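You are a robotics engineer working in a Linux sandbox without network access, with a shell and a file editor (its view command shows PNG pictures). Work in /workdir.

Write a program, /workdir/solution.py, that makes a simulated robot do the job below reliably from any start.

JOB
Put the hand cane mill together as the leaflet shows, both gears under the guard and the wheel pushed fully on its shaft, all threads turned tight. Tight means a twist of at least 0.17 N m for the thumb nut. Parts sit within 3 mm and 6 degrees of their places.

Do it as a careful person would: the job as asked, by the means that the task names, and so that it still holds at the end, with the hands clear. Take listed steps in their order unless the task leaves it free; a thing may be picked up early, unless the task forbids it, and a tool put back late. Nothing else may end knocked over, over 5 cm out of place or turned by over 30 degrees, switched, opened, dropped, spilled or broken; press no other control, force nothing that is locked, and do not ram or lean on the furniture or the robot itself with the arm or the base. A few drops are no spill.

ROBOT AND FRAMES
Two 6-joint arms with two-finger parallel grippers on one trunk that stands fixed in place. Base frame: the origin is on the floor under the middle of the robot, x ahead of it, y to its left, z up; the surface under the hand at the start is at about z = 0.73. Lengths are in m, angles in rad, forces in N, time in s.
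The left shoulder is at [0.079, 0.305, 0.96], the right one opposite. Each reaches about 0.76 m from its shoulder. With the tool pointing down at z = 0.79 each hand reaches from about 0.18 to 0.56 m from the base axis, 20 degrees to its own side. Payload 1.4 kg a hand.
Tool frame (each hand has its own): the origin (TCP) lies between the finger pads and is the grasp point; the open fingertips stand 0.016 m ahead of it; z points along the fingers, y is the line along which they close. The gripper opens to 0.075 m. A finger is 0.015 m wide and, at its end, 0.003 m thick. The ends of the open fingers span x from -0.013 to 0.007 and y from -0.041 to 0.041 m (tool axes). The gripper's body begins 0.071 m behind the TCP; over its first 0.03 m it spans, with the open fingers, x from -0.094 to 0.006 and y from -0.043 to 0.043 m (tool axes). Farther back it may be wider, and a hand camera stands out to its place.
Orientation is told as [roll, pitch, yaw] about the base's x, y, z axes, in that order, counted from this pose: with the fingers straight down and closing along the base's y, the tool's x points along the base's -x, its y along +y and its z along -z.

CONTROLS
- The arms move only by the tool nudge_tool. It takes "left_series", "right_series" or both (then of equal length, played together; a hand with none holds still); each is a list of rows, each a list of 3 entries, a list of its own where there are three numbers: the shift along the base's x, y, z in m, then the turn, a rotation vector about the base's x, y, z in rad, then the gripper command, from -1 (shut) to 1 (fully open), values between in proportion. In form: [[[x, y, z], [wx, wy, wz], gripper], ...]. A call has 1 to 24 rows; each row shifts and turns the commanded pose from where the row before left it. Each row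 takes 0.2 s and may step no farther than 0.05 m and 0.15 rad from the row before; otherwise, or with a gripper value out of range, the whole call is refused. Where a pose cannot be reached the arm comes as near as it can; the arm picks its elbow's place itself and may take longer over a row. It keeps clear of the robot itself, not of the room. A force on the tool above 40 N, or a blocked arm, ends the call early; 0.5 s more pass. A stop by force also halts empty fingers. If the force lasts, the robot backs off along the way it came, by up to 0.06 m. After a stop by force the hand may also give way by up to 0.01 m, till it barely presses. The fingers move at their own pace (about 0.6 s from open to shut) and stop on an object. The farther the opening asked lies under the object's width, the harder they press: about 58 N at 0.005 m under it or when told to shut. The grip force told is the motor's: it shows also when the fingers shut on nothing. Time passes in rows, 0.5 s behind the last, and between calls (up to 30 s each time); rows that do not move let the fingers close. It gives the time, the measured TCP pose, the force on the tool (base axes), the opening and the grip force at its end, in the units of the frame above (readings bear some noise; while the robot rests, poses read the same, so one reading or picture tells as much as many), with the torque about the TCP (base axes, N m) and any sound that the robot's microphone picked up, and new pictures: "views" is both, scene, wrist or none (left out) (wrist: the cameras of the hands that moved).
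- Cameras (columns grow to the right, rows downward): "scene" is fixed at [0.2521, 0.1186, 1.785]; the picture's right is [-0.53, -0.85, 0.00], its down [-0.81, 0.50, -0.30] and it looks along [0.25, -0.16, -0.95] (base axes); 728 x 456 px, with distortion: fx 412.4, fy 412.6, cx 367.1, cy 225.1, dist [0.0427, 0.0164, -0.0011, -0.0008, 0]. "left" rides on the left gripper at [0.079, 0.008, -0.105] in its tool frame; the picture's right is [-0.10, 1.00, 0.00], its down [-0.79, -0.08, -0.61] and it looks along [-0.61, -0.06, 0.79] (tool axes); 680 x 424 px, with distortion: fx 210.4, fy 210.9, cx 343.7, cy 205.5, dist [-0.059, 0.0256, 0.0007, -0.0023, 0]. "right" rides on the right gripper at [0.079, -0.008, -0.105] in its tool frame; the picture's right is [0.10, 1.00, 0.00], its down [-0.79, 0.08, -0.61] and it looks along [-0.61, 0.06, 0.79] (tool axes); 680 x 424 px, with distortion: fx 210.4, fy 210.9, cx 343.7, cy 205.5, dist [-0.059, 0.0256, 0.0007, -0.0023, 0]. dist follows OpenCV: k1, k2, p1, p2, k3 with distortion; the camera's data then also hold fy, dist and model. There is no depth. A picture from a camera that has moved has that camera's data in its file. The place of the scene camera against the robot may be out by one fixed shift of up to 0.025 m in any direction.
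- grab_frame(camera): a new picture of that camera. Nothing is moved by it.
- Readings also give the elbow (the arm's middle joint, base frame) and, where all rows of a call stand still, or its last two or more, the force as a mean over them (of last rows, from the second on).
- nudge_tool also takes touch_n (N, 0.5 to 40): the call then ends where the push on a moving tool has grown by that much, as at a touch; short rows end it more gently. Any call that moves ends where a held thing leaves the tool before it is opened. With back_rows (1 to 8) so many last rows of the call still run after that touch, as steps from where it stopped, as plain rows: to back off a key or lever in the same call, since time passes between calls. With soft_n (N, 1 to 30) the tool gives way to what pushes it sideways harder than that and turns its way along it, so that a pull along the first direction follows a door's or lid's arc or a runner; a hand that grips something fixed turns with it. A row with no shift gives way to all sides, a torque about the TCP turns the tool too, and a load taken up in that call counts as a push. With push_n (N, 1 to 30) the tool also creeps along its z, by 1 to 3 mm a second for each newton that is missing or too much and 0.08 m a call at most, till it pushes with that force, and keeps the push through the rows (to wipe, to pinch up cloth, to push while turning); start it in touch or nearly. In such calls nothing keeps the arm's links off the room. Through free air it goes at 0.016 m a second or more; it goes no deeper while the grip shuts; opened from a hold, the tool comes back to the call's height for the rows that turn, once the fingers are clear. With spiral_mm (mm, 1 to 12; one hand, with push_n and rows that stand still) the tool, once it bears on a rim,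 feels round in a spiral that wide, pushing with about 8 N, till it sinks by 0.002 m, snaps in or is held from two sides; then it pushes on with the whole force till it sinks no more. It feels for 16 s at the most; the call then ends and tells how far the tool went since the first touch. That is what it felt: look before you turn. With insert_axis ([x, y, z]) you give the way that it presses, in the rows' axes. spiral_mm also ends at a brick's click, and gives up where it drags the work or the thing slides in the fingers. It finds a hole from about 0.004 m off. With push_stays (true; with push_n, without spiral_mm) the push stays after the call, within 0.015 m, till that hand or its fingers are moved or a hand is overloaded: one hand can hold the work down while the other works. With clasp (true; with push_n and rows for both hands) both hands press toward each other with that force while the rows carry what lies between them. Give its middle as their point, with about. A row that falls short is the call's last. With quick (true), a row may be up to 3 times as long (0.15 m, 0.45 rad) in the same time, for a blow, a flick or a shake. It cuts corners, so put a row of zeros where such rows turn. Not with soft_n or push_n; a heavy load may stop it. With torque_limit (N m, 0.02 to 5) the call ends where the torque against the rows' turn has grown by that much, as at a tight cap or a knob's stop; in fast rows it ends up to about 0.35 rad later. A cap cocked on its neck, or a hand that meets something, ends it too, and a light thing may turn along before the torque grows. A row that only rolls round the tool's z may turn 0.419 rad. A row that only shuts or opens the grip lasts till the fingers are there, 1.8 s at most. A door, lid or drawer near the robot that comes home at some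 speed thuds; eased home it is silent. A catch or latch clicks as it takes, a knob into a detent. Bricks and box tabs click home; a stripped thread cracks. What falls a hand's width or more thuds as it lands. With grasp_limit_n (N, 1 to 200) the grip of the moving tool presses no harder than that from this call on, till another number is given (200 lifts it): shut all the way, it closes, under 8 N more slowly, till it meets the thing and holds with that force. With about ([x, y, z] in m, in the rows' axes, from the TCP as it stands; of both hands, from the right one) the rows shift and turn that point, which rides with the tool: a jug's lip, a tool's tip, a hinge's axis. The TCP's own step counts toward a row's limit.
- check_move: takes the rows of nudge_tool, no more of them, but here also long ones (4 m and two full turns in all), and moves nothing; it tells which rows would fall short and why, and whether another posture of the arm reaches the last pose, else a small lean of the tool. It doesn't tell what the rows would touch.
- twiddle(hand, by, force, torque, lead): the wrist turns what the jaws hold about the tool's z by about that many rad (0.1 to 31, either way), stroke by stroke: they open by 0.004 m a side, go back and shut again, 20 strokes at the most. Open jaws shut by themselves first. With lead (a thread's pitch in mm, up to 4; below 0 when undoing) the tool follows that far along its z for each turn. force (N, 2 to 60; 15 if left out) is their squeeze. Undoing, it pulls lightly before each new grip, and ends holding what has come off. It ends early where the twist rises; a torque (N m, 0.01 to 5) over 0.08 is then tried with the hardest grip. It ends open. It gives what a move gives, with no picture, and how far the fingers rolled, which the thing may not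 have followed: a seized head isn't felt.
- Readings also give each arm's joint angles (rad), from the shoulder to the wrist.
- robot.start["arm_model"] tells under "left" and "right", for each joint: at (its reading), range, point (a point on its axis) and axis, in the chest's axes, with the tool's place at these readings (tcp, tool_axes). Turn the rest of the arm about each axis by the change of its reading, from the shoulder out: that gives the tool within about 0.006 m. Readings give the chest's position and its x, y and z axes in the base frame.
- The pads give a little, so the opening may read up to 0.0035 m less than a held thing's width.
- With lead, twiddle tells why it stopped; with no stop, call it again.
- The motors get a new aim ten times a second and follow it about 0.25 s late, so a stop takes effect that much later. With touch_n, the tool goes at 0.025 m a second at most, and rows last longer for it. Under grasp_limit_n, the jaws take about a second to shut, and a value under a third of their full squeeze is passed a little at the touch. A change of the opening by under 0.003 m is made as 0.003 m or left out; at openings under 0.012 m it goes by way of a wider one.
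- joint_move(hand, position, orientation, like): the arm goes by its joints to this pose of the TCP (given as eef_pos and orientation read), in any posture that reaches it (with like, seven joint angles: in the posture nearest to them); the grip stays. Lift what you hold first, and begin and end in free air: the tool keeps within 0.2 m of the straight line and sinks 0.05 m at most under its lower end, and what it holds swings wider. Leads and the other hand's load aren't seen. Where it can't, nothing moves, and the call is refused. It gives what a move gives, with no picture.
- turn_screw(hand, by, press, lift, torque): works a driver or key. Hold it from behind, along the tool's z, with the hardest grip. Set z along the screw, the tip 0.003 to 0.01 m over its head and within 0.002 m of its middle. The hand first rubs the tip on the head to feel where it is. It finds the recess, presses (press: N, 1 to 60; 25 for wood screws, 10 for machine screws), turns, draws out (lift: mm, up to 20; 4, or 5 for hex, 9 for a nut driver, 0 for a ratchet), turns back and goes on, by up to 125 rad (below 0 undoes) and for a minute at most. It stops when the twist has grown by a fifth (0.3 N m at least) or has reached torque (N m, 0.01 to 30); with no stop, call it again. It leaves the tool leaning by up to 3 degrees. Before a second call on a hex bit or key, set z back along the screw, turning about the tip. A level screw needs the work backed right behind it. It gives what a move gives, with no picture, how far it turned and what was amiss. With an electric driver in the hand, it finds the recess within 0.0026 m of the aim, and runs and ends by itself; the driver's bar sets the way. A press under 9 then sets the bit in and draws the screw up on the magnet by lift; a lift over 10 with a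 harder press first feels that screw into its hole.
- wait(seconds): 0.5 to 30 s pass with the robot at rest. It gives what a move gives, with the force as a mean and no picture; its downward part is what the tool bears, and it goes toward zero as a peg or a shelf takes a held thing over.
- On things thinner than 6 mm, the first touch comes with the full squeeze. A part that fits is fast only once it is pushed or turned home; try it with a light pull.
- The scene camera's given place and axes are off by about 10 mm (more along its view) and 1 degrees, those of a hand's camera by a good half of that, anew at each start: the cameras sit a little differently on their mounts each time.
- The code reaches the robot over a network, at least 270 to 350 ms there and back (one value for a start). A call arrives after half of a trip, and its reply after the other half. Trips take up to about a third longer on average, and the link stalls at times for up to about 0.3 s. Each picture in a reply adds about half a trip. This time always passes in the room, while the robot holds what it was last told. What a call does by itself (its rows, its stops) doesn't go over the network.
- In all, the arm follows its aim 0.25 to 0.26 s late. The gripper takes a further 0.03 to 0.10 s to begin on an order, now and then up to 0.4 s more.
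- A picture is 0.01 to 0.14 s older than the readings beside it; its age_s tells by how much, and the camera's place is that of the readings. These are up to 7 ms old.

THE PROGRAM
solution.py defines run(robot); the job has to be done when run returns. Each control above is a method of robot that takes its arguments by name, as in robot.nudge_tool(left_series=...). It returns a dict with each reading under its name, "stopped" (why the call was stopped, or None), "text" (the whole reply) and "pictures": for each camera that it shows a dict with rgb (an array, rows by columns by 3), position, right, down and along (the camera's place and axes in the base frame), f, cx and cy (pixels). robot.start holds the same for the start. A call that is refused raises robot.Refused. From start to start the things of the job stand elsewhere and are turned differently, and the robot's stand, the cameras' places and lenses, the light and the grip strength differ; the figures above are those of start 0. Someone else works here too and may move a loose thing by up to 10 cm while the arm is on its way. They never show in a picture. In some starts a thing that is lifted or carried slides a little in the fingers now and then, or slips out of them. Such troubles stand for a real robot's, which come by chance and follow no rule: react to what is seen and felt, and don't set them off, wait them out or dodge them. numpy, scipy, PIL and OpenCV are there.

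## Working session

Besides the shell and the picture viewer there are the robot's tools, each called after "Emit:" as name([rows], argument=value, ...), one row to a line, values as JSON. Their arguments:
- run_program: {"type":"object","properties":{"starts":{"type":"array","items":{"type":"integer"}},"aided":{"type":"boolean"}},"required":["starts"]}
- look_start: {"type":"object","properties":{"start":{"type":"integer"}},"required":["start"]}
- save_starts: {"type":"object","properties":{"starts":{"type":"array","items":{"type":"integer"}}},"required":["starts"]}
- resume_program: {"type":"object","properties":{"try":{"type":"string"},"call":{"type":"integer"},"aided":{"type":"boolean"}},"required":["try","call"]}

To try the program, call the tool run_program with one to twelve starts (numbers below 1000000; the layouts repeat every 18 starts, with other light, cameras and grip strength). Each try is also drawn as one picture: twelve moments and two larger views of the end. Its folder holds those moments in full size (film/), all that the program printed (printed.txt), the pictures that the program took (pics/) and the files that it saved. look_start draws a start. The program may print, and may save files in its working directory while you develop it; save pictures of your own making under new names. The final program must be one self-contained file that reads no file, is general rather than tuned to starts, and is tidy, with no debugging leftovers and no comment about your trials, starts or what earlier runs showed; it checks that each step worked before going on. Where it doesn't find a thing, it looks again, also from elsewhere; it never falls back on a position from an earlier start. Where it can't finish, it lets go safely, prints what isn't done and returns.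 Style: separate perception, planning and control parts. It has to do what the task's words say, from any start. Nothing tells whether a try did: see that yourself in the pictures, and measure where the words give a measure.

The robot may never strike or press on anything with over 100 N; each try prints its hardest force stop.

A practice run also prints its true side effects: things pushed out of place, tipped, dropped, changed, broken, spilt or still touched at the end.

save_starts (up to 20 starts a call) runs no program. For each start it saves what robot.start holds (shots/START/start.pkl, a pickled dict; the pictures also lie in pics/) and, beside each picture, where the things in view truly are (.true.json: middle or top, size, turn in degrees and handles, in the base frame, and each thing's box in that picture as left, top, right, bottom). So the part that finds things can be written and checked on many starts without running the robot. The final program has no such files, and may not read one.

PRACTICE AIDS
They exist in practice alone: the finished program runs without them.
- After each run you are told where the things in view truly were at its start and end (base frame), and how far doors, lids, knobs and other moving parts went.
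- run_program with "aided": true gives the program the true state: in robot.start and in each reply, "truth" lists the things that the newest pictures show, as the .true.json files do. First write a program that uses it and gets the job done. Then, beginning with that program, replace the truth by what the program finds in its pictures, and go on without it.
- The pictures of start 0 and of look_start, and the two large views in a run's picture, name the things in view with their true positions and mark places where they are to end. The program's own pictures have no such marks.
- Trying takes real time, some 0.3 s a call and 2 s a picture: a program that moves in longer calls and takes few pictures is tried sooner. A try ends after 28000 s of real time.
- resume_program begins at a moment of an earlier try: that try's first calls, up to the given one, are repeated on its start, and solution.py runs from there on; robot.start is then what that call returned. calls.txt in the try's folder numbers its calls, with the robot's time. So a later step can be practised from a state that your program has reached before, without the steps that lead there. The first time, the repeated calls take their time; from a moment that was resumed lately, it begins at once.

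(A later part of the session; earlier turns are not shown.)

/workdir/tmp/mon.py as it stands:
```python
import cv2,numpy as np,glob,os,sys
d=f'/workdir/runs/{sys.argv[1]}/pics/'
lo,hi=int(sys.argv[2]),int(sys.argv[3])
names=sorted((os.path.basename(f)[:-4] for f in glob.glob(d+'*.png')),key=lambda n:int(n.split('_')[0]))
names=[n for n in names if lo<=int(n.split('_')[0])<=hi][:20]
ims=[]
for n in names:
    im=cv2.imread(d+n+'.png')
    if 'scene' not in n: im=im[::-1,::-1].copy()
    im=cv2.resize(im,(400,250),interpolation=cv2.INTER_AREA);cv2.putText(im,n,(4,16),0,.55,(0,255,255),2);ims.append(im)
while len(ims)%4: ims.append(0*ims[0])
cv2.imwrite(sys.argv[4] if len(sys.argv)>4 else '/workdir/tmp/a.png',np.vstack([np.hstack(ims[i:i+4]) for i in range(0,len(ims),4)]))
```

View /workdir/tmp/a.png

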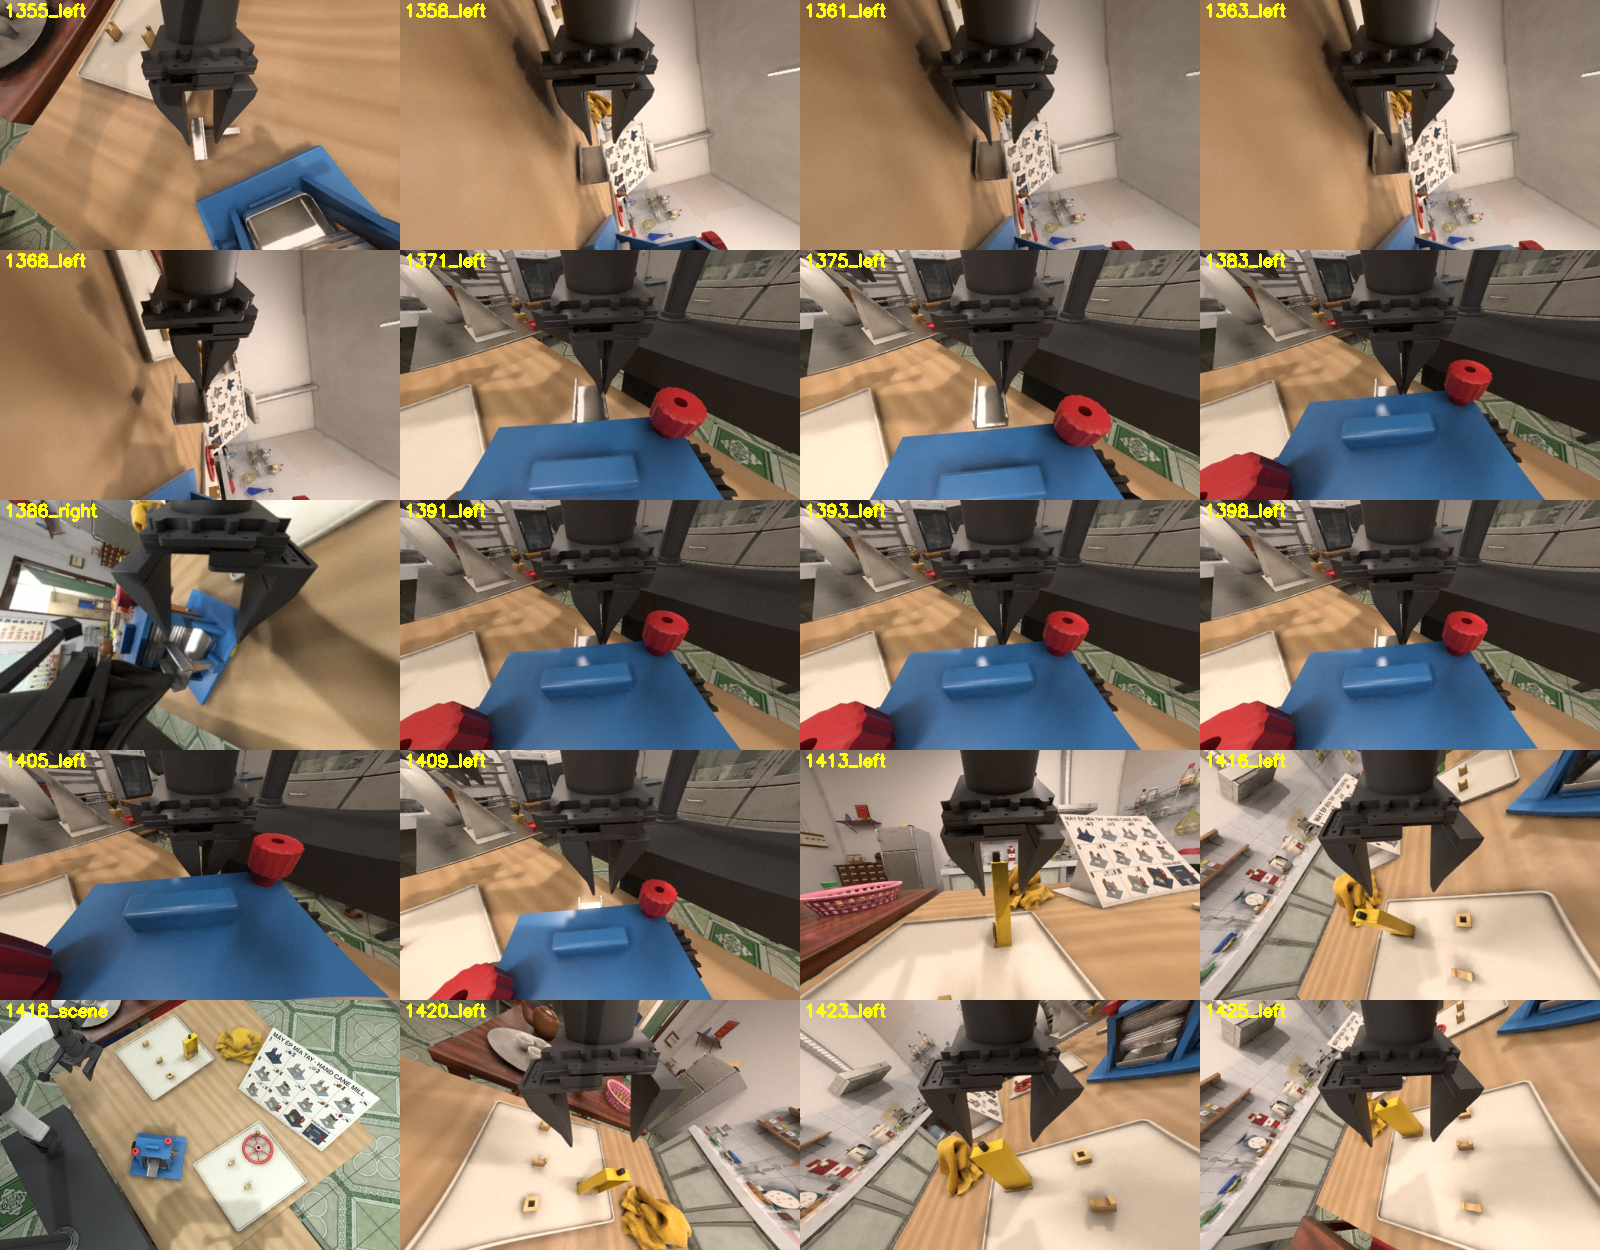

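View /workdir/tmp/b.png

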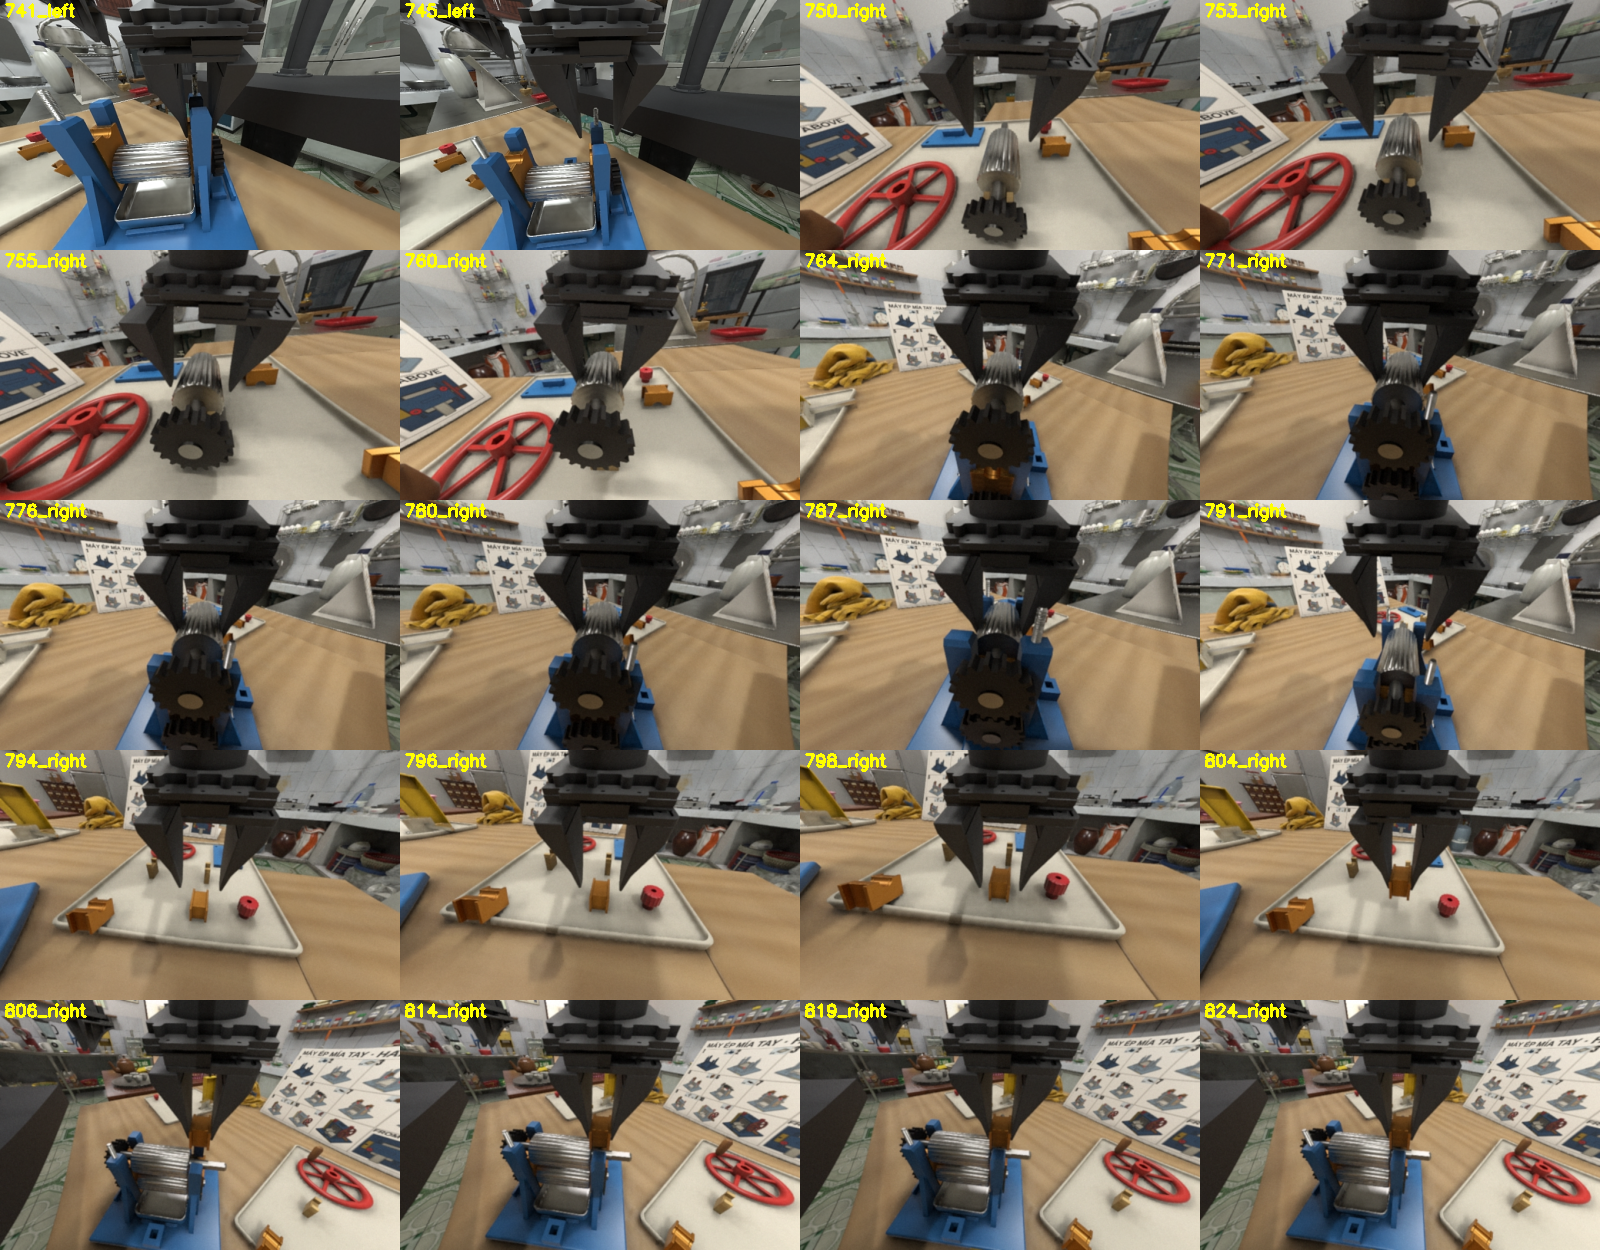

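```bash
cd /workdir; python tmp/mon.py 043_start129 824 840 tmp/b.png; python - <<'E'
import cv2,numpy as np
d='/workdir/runs/043_start118/pics/'
ims=[cv2.imread(d+n+'.png')[::-1,::-1] for n in ('1413_left','1416_left','1420_left','1423_left')]
cv2.imwrite('/workdir/tmp/a.png',np.vstack([np.hstack(ims[:2]),np.hstack(ims[2:])]))
E
cat dev/load.py; cat src/c_vision.py
```

```text
import os;os.environ["OMP_NUM_THREADS"]="1";os.environ["OPENBLAS_NUM_THREADS"]="1"
import glob,pickle,json,time,sys,os
def source(upto='z'): return ''.join(open(f).read() for f in sorted(glob.glob('/workdir/src/*.py')) if os.path.basename(f)[0]<=upto)
for _f in sorted(glob.glob('/workdir/src/*.py')): exec(compile(open(_f).read(),_f,'exec'))
np.set_printoptions(precision=2,suppress=True,linewidth=170)
U6=np.r_[[1e3]*3,[1/DEG]*3]
def start_of(s): return pickle.load(open(f'/workdir/shots/{s}/start.pkl','rb'))
def truth_of(s): return json.load(open(glob.glob(f'/workdir/shots/{s}/pics/*scene*.true.json')[0]))['things']
def grid(ims,cols,out='/workdir/tmp/a.png'):
    H=max(i.shape[0] for i in ims);W=max(i.shape[1] for i in ims)
    ims=[cv2.copyMakeBorder(i,0,H-i.shape[0],0,W-i.shape[1],0) for i in ims]
    while len(ims)%cols: ims.append(np.zeros_like(ims[0]))
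    cv2.imwrite(out,np.vstack([np.hstack(ims[i:i+cols]) for i in range(0,len(ims),cols)]))
KINDS={'cane mill frame':FRAME,'juice pan':PAN,'half bearing':HALF,'double bearing':DOUBLE,'short roller':SHORT,'long roller':LONG,'gear guard':GUARD,'mill top plate':PLATE,'hand wheel':WHEEL,'feed chute':CHUTE,'thumb nut':NUT}
def layout(s):
    T=truth_of(s);g=lambda n:[t for t in T if t['name']==n]
    out=[]
    for tray,n,k,dy in((LEFT_TRAY,'juice pan',PAN,0),(RIGHT_TRAY,'mill top plate',PLATE,0)):
        t=g(n)[0];P=flat_pose(*t['centre'][:2],TABLE+.006,t['yaw']*DEG)@inv([p for kk,p in KIT[tray] if kk is k][0]);out.append([tray,P]);out+=[[kk,P@p] for kk,p in KIT[tray]]
    t=g('feed chute')[0]
    if t['tilt']>10: [o for o in out if o[0] is CHUTE][0][1]=flat_pose(*t['centre'][:2],t['foot_top_z'][0],t['yaw']*DEG)@CHUTE.beds[2]
    hs=[o for o in out if o[0] is HALF][1:]
    for t in g('half bearing'):
        if t['tilt']<10 and min(norm(o[1][:2,3]-t['centre'][:2]) for o in hs)>.01: out[1][1]=flat_pose(*t['centre'],t['yaw']*DEG)
    t=g('cane mill frame')[0]
    return out,flat_pose(*t['centre'][:2],TABLE,t['yaw']*DEG)
def draw(view,s=2,roi=None,gamma=0.75,only=None):
    pic=view.picture;im=(255*(pic.rgb[...,::-1]/255.)**gamma).astype(np.uint8);flip=pic.width==680
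    if flip: im=im[::-1,::-1]
    x0,y0,x1,y1=roi or (0,0,pic.width,pic.height)
    im=cv2.resize(np.ascontiguousarray(im[y0:y1,x0:x1]),None,fx=s,fy=s,interpolation=cv2.INTER_CUBIC);sc=in_camera(view)
    for (own,_,_),(sh,T) in zip(view.solids,sc):
        if sh in ARM_LINKS or sh is PALM or sh is CAMERA_STALK or (only and own not in only): continue
        o=Outline(pic,sh,T,SAME,sc,spacing=1.5 if s>1.5 else 2.5,most=5000)
        if o.count<2: continue
        c=Matches([o],np.zeros((6,6)),False).match(np.zeros(6),0.8)[1]
        for u,cc in zip(o.pixels,c):
            if flip:u=np.array([679,423])-u
            u=(u-[x0,y0]+0.5)*s-0.5
            cv2.circle(im,(int(u[0]*16),int(u[1]*16)),14 if s>2.5 else 10,(0,255,0) if cc>0.5 else (255,0,255),-1,cv2.LINE_AA,4)
    return im
def given(d): return pose(d['position'],orthonormal(np.c_[d['right'],d['down'],d['along']]))


# ======================================================================================
# Perception: pictures, and the fitting of models to their edges
# ======================================================================================
RANDOM = np.random.default_rng(0)


class Picture:
    """A picture with its lens, its colour gradients and each paint's likelihood for every pixel."""

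    def __init__(self, data):
        self.focal = np.array([data['f'], data['fy']], np.float32)
        self.centre = np.array([data['cx'], data['cy']], np.float32)
        self.dist = [float(k) for k in data['dist']]
        self.rgb = np.asarray(data['rgb'])
        self.height, self.width = self.rgb.shape[:2]
        self.field = 1.02 * np.hypot(self.width, self.height) / 2 / self.focal[0]
        image = cv2.GaussianBlur(self.rgb.astype(np.float32) / 255, (0, 0), 0.6)
        self.slope_x = cv2.Scharr(image, -1, 1, 0, scale=1 / 32)
        self.slope_y = cv2.Scharr(image, -1, 0, 1, scale=1 / 32)
        self.level = cv2.blur(image.max(2), (5, 5)) + 0.15
        self.paints = self._paint_likelihoods(image)

    @staticmethod
    def _paint_likelihoods(image):
        hue, saturation, value = cv2.split(cv2.cvtColor(image, cv2.COLOR_RGB2HSV))

        def tone(middle, full, none, grey, strong):
            return ramp(abs((hue - middle + 180) % 360 - 180), none, full) * ramp(saturation, grey, strong)

        lit = ramp(value, 0.04, 0.10)
        return {BLUE: tone(212, 15, 30, 0.12, 0.28) * lit,
                BRASS: tone(32, 9, 15, 0.48, 0.62) * lit,
                RED: tone(356, 12, 22, 0.35, 0.5) * lit,
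                YELLOW: tone(52, 7, 13, 0.4, 0.58) * lit,
                BLACK: ramp(value, 0.42, 0.25) * ramp(saturation * value, 0.12, 0.06)}

    @cached_property
    def grain(self):
        """Each pixel's edge as a vector at twice its normal's angle, of length 1 for a clear edge."""
        gx, gy = self.slope_x, self.slope_y
        field = np.dstack([(gx * gx - gy * gy).sum(2), 2 * (gx * gy).sum(2)]) / self.level[..., None] ** 2
        return cv2.GaussianBlur(field / (norm(field)[..., None] + 0.045 ** 2), (0, 0), 0.8)

    def project(self, points):
        """Pixels of points in the camera's frame."""
        depth = np.maximum(points[..., 2], 1e-3)
        x, y = points[..., 0] / depth, points[..., 1] / depth
        k1, k2, p1, p2, k3 = self.dist
        r2 = np.minimum(x * x + y * y, 9)
        gain = 1 + r2 * (k1 + r2 * (k2 + r2 * k3)) + 2 * (p1 * y + p2 * x)
        return np.stack([x * gain + p2 * r2, y * gain + p1 * r2], axis=-1) * self.focal + self.centre

    def rays(self, pixels):
        """Unit rays in the camera's frame."""
        K = np.array([[self.focal[0], 0, self.centre[0]], [0, self.focal[1], self.centre[1]], [0, 0, 1]])
        xy = cv2.undistortPoints(np.asarray(pixels, float).reshape(-1, 1, 2), K, np.array(self.dist))[:, 0]
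        return unit(np.c_[xy, np.ones(len(xy))])

    def shows(self, points, border=3):
        pixels = self.project(points)
        return ((points[..., 2] > 0.02) & (np.hypot(points[..., 0], points[..., 1]) < self.field * points[..., 2])
                & (pixels > border).all(-1) & (pixels < [self.width - 1 - border, self.height - 1 - border]).all(-1))

    @staticmethod
    def sample(image, pixels):
        """The image at pixels of the shape (rows, columns, 2)."""
        return cv2.remap(image, np.ascontiguousarray(pixels, np.float32), None, cv2.INTER_LINEAR)


def first_hits(solids, rays, shrink=0.0):
    """Distance and paint of what each camera ray meets; solids lists (shape, pose in the camera's frame)."""
    reach, paint = np.full(len(rays), np.inf), np.zeros(len(rays), int)
    for shape, T in solids:
        r, p = shape.cast(-T[:3, :3].T @ T[:3, 3], rays @ T[:3, :3], shrink)
        paint, reach = np.where(r < reach, p, paint), np.minimum(r, reach)
    return reach, paint


class Outline:
    """The visible edge points of a model that sits at local in a root, with the picture's edges near each."""

    def __init__(self, picture, shape, root, local, solids, spacing=3.0, most=400):
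        self.picture, edges, T = picture, shape.edges, root @ local
        middle = apply(T, shape.middle)
        self.solids = [(s, P) for s, P in solids if self._overlap(middle, shape.radius, apply(P, s.middle), s.radius)]
        points = apply(T, edges.points)
        facing = np.einsum('nkd,nd->nk', edges.normals, points @ T[:3, :3])
        index = np.flatnonzero(picture.shows(points) & (~edges.smooth | (facing[:, 0] * facing[:, 1] < 0)))
        points = points[index]
        tangent = picture.project(points + edges.along[index] @ T[:3, :3].T * 1e-4) - picture.project(points)
        length = norm(tangent) * shape.step / 1e-4
        spacing = max(spacing, length.sum() / (2 * most))
        keep = np.diff(np.floor(np.cumsum(np.minimum(length, spacing)) / spacing + 1e-6), prepend=0) > 0
        keep[keep] = first_hits(self.solids, unit(points[keep]), 0.25 * MM)[0] > norm(points[keep]) - 0.3 * MM
        points, index = points[keep], index[keep]
        self.count, self.own = len(index), edges.paints[index]
        self.normal = unit(tangent[keep]) @ np.array([[0, 1.0], [-1.0, 0]])
        moved = picture.project(points[:, None] + np.vstack([np.zeros(3), root[:3, :3].T * 1e-5]))
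        self.pixels = moved[:, 0]
        slope = ((moved[:, 1:] - moved[:, :1]) * self.normal[:, None]).sum(2) / 1e-5
        self.gradient = np.c_[slope, np.cross(apply(local, edges.points[index]), slope)]
        self.noise = np.hypot(0.45, 0.15 * MM * norm(slope))
        self.share = self._shares(spacing) * np.minimum((0.53 / self.noise) ** 2, 1)

    def _shares(self, spacing):
        """Edges of the model that fall on each other in the picture share one edge's weight."""
        apart, normal = self.pixels[:, None] - self.pixels, self.normal[:, None]
        across = abs((apart * normal).sum(2))
        along = abs(apart[..., 0] * normal[..., 1] - apart[..., 1] * normal[..., 0])
        parallel = abs(self.normal @ self.normal.T) > 0.9
        overlap = ramp(across, 2.2, 0.8) * ramp(along, 0.8 * spacing, 0.2 * spacing) * parallel
        return 1 / np.maximum(overlap.sum(1), 1)

    @staticmethod
    def _overlap(a, ra, b, rb):
        cones = np.arcsin(np.minimum([ra / norm(a), rb / norm(b)], 1))
        return cones.max() > 1.5 or np.arccos(np.clip(unit(a) @ unit(b), -1, 1)) < cones.sum() + 0.02

    def search(self, window, rim_only=False):
        """Looks along each point's normal for edges that have the right paints on their two sides."""
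        picture, normal, self.window = self.picture, self.normal, window
        offsets = np.arange(-window - 3, window + 4, dtype=float)
        line = self.pixels[:, None] + offsets[:, None] * normal[:, None]
        gx, gy = picture.sample(picture.slope_x, line), picture.sample(picture.slope_y, line)
        nx, ny = normal[:, None, :1], normal[:, None, 1:]
        across, lengthwise = norm(gx * nx + gy * ny), norm(gx * ny - gy * nx)
        strength = np.maximum(across - 1.2 * lengthwise, 0) / (picture.sample(picture.level, line) + 1e-6)
        before, here, after = across[:, 2:-4], across[:, 3:-3], across[:, 4:-2]
        strength = strength[:, 3:-3] ** 2
        weight = strength / (strength + 0.035 ** 2) * ((here > before) & (here >= after))
        beside = picture.rays(np.vstack([self.pixels - 1.5 * normal, self.pixels + 1.5 * normal]))
        sides = first_hits(self.solids, beside)[1].reshape(2, -1) == self.own
        self.rim = sides[0] != sides[1]
        for paint in set(self.own) & set(picture.paints):
            rows = self.own == paint
            likely = picture.sample(picture.paints[paint], line[rows])
            for side, seen in zip(sides, (likely[:, 1:-5], likely[:, 5:-1])):
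                weight[rows] *= np.where(side[rows, None], 0.15 + 0.85 * seen, 1 - 0.8 * seen)
        if rim_only:
            weight *= self.rim[:, None]
        place = offsets[3:-3] + np.clip(0.5 * (after - before) / (2 * here - before - after + 1e-9), -0.5, 0.5)
        best = np.argsort(-weight, axis=1)[:, :min(8, 2 + window // 2)]
        self.found, self.weight = np.take_along_axis(place, best, 1), np.take_along_axis(weight, best, 1)


class Matches:
    """The outlines of one rigid group in some pictures, taken together."""

    def __init__(self, outlines, spread, rim_only):
        self.outlines = outlines
        self.gradient, self.noise, self.share = self._all('gradient'), self._all('noise'), self._all('share')
        self.blur = np.sqrt((self.gradient @ spread * self.gradient).sum(1).mean())
        self.window = int(np.clip(3 * self.blur + 2, 4, 48))
        for outline in outlines:
            outline.search(self.window, rim_only)
        self.found, self.weight, self.rim = self._all('found'), self._all('weight'), self._all('rim')

    def _all(self, name):
        return np.concatenate([getattr(outline, name) for outline in self.outlines])

    def match(self, step, sigma):
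        """For each point, how far the picture's edge lies beyond it after the step, and the confidence in that."""
        gap = self.found - (self.gradient @ step)[:, None]
        share = self.weight * np.exp(-0.5 * (gap / sigma) ** 2)
        total = share.sum(1)
        return (share * gap).sum(1) / (total + 1e-9), total / (total + 0.15)

    def best_step(self, covariance, tries=480):
        """The step, drawn from a Gaussian, that lays the outlines best on the pictures' edges."""
        root = square_root(covariance)
        some = slice(None, None, len(self.found) // 350 + 1)
        gradient, span = (self.gradient[some] @ root).astype(np.float32), 4 * self.window
        grid = np.arange(span + 1, dtype=np.float32) / 2 - self.window
        gaps = (self.found[some, :, None].astype(np.float32) - grid) ** 2
        rows = np.arange(len(gradient)) * (span + 1)
        mean, spread = np.zeros(6), np.eye(6) * 1.3
        for _ in range(9):
            sigma = np.float32(max(0.9, 0.35 * np.sqrt(((gradient @ spread) ** 2).sum(1).mean())))
            table = np.log1p((self.weight[some, :, None] * np.exp(gaps / (-2 * sigma ** 2))).max(1) / 0.2)
            table[:, [0, -1]] = 0
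            steps = mean + RANDOM.standard_normal((tries, 6)) @ spread.T
            steps[0] = mean
            at = np.clip(2 * steps.astype(np.float32) @ gradient.T + span / 2 + 0.5, 0, span).astype(int)
            score = table.ravel()[at + rows] @ self.share[some] - 1.0 * (steps ** 2).sum(1)
            elite = steps[np.argsort(-score)[:tries // 20]]
            mean = elite.mean(0)
            spread = np.linalg.cholesky(0.85 * np.cov(elite.T) + 0.1 * spread @ spread.T)
            if sigma <= 0.91:
                break
        return root @ mean


View = namedtuple('View', 'picture camera solids')
Fit = namedtuple('Fit', 'pose information pull score count')
NO_FIT = Fit(None, None, None, 0.0, 0)


def in_camera(view, skip=()):
    """The view's solids in its camera's frame, without those that belong to the owners in skip."""
    return [(shape, inv(view.camera) @ T) for owner, shape, T in view.solids if owner not in skip]


def fit(views, members, T, covariance, skip=(), rim_only=False):
    """Fits a rigid group of (shape, local pose), thought to be at T give or take the covariance, to the views.

    The result holds the best pose, the normal equations of the pictures' evidence on a step from there, and the share
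    of the group's edge points that the pictures bear out.
    """
    others, now, spread = [in_camera(view, skip) for view in views], T, covariance
    for rounds_left in (3, 2, 1, 0):
        outlines = []
        for view, solids in zip(views, others):
            root = inv(view.camera) @ now
            solids = solids + [(shape, root @ local) for shape, local in members]
            outlines += [Outline(view.picture, shape, root, local, solids) for shape, local in members]
        outlines = [outline for outline in outlines if outline.count > 3]
        if sum(outline.count for outline in outlines) < 12:
            return NO_FIT
        matches = Matches(outlines, spread, rim_only)
        if matches.blur < 1.0 or not rounds_left:
            break
        now = stepped(now, matches.best_step(spread))
        spread = spread * max(0.2, 0.7 / matches.blur) ** 2
    start, step, G = step_between(T, now), np.zeros(6), matches.gradient
    for sigma in (1.6, 1.3, 1.1, 1.0, 0.9, 0.8, 0.8):
        gap, confidence = matches.match(step, sigma)
        confidence = confidence * matches.share
        weight = confidence / matches.noise ** 2 * min(1.0, 40 * len(views) / (confidence.sum() + 1e-9))
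        information = G.T @ (G * weight[:, None])
        pull = G.T @ (weight * gap) + information @ (start + step)
        step = covariance @ np.linalg.solve(np.eye(6) + information @ covariance, pull) - start
    counts = matches.share * np.where(matches.rim, 1.0, 0.0 if rim_only else 0.6)
    score = counts @ matches.match(step, 0.8)[1] / (counts.sum() + 1e-9)
    return Fit(stepped(now, step), information, pull - information @ (start + step), score, int(matches.share.sum()))
```

View /workdir/tmp/a.png

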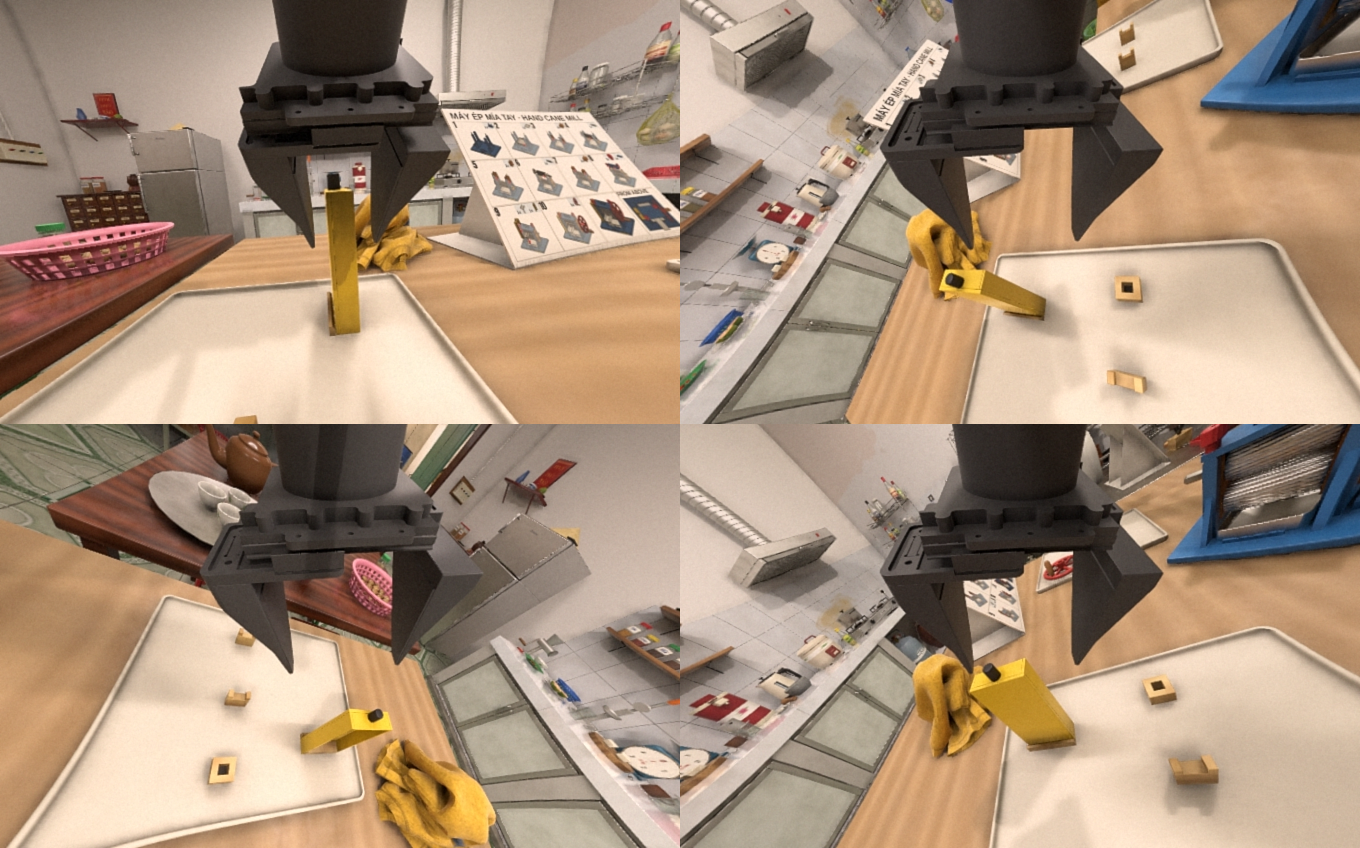

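View /workdir/tmp/b.png

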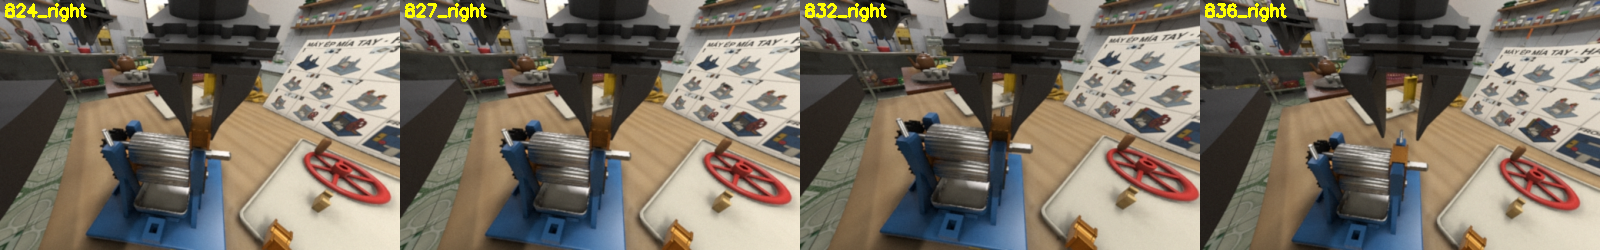

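```bash
cd /workdir; python - <<'E'
import cv2,numpy as np
d='/workdir/runs/043_start118/pics/'
for n,pts in (('1413_left',[(345,260),(345,310),(340,210),(390,250),(250,260)]),('1416_left',[(330,295),(290,283)]),('1420_left',[(335,305),(355,297)]),('1423_left',[(340,280),(320,250),(355,295),(265,280),(515,345),(600,150)])):
    im=cv2.imread(d+n+'.png')[::-1,::-1].astype(np.float32)/255
    hsv=cv2.cvtColor(cv2.blur(im,(3,3)),cv2.COLOR_BGR2HSV)
    print(n,[tuple(np.round(hsv[y,x].astype(float),2).tolist()) for x,y in pts])
d='/workdir/runs/043_start129/pics/'
ims=[cv2.imread(d+n+'.png')[::-1,::-1] for n in ('794_right','798_right')]
ims=[cv2.resize(i[200:424,0:340],None,fx=2,fy=2,interpolation=cv2.INTER_CUBIC) for i in ims]
cv2.imwrite('/workdir/tmp/a.png',np.hstack(ims))
E
ls runs/043_start129/pics | grep png | sort -n | tr '\n' ' '; grep -n "left the tool" runs/043_start129/calls.txt
```

```text
1413_left [(38.66, 0.79, 0.62), (40.83, 0.78, 0.72), (39.47, 0.82, 0.38), (37.19, 0.75, 0.73), (28.83, 0.47, 0.83)]
1416_left [(38.41, 0.75, 0.62), (43.46, 0.74, 0.97)]
1420_left [(40.85, 0.77, 0.8), (51.04, 0.7, 1.0)]
1423_left [(40.36, 0.8, 0.74), (40.59, 0.85, 0.45), (40.32, 0.78, 0.75), (33.29, 0.79, 0.47), (32.65, 0.49, 0.71), (29.37, 0.45, 0.7)]
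000_left.png 000_right.png 000_scene.png 004_right.png 007_right.png 010_right.png 014_left.png 017_left.png 019_left.png 022_left.png 025_left.png 028_left.png 032_left.png 039_left.png 042_left.png 044_left.png 054_right.png 057_right.png 060_right.png 080_right.png 083_left.png 090_left.png 094_left.png 097_left.png 103_right.png 105_right.png 107_right.png 126_right.png 129_left.png 134_left.png 138_left.png 140_left.png 148_left.png 152_left.png 159_left.png 166_left.png 176_left.png 185_right.png 187_right.png 188_right.png 193_left.png 198_left.png 201_left.png 208_left.png 210_left.png 212_left.png 214_left.png 217_left.png 219_left.png 223_right.png 226_right.png 228_right.png 234_right.png 236_right.png 240_right.png 242_right.png 244_right.png 246_scene.png 248_right.png 250_right.png 252_right.png 254_right.png 256_right.png 259_right.png 261_right.png 263_right.png 266_right.png 270_right.png 272_right.png 274_right.png 276_right.png 281_left.png 284_right.png 286_right.png 288_right.png 293_left.png 297_right.png 300_left.png 302_left.png 306_right.png 309_left.png 312_left.png 314_left.png 316_left.png 320_left.png 322_left.png 324_left.png 326_left.png 328_left.png 330_left.png 334_right.png 336_scene.png 338_right.png 340_right.png 342_right.png 344_right.png 346_right.png 348_right.png 350_right.png 353_right.png 355_right.png 357_right.png 359_right.png 361_right.png 363_right.png 365_right.png 368_right.png 370_right.png 373_right.png 375_right.png 377_right.png 379_right.png 381_right.png 387_left.png 389_left.png 392_left.png 395_left.png 397_left.png 399_left.png 403_left.png 406_left.png 409_left.png 411_left.png 413_left.png 415_left.png 417_left.png 420_left.png 424_left.png 426_left.png 431_left.png 433_left.png 441_left.png 446_right.png 449_right.png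 451_right.png 457_right.png 459_right.png 465_right.png 467_right.png 472_right.png 488_right.png 492_right.png 496_left.png 499_left.png 503_left.png 505_left.png 513_left.png 516_left.png 523_left.png 526_left.png 529_left.png 531_left.png 536_left.png 539_left.png 547_left.png 552_left.png 555_left.png 560_left.png 583_left.png 587_left.png 590_left.png 593_left.png 594_left.png 598_left.png 602_left.png 604_left.png 610_left.png 613_left.png 620_left.png 625_left.png 628_left.png 635_left.png 639_left.png 644_right.png 647_right.png 649_right.png 655_right.png 657_right.png 664_right.png 667_right.png 681_right.png 686_right.png 690_left.png 694_left.png 696_left.png 701_left.png 703_left.png 712_left.png 715_right.png 722_left.png 727_left.png 741_left.png 745_left.png 750_right.png 753_right.png 755_right.png 760_right.png 764_right.png 771_right.png 776_right.png 780_right.png 787_right.png 791_right.png 794_right.png 796_right.png 798_right.png 804_right.png 806_right.png 814_right.png 819_right.png 824_right.png 827_right.png 832_right.png 836_right.png 
```

View /workdir/tmp/a.png

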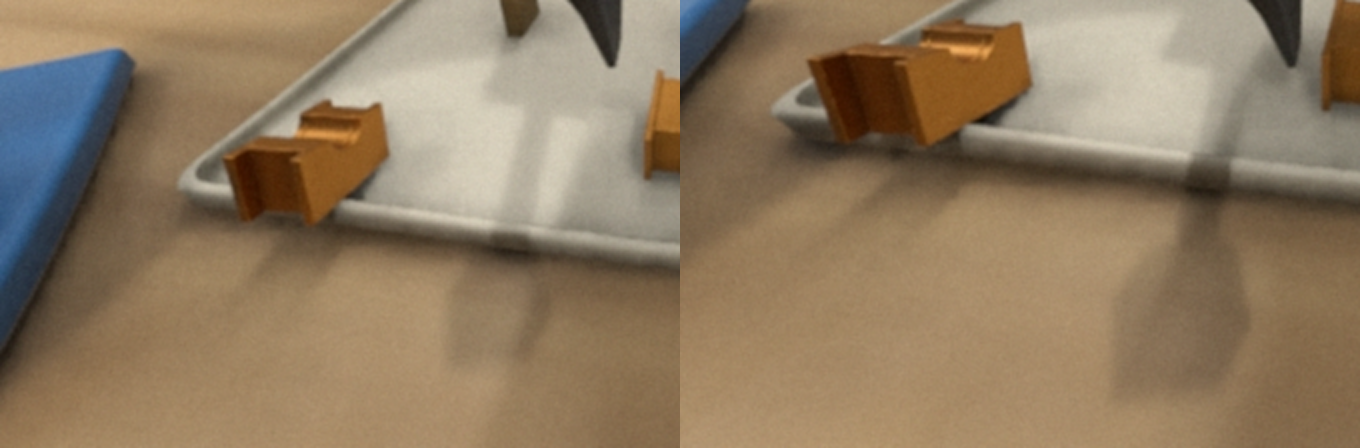

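Emit:
save_starts(starts=[118,129])

```text
shots/118: start.pkl, pics/000_scene.true.json, pics/000_right.true.json, pics/000_left.true.json
shots/129: start.pkl, pics/000_scene.true.json, pics/000_right.true.json, pics/000_left.true.json
```

```bash
cd /workdir; python tmp/mon.py 043_start129 234 276 tmp/b.png; cat runs/043_start129/pics/242_right.json
```

```text
{"position": [0.4107, -0.1355, 0.924], "right": [0.9513, 0.3069, -0.0292], "down": [0.263, -0.7581, 0.5968], "along": [0.161, -0.5754, -0.8019], "f": 210.4, "cx": 343.7, "cy": 205.5, "fy": 210.9, "dist": [-0.059, 0.0256, 0.0007, -0.0023, 0], "model": "radial", "age_s": 0.02}
```

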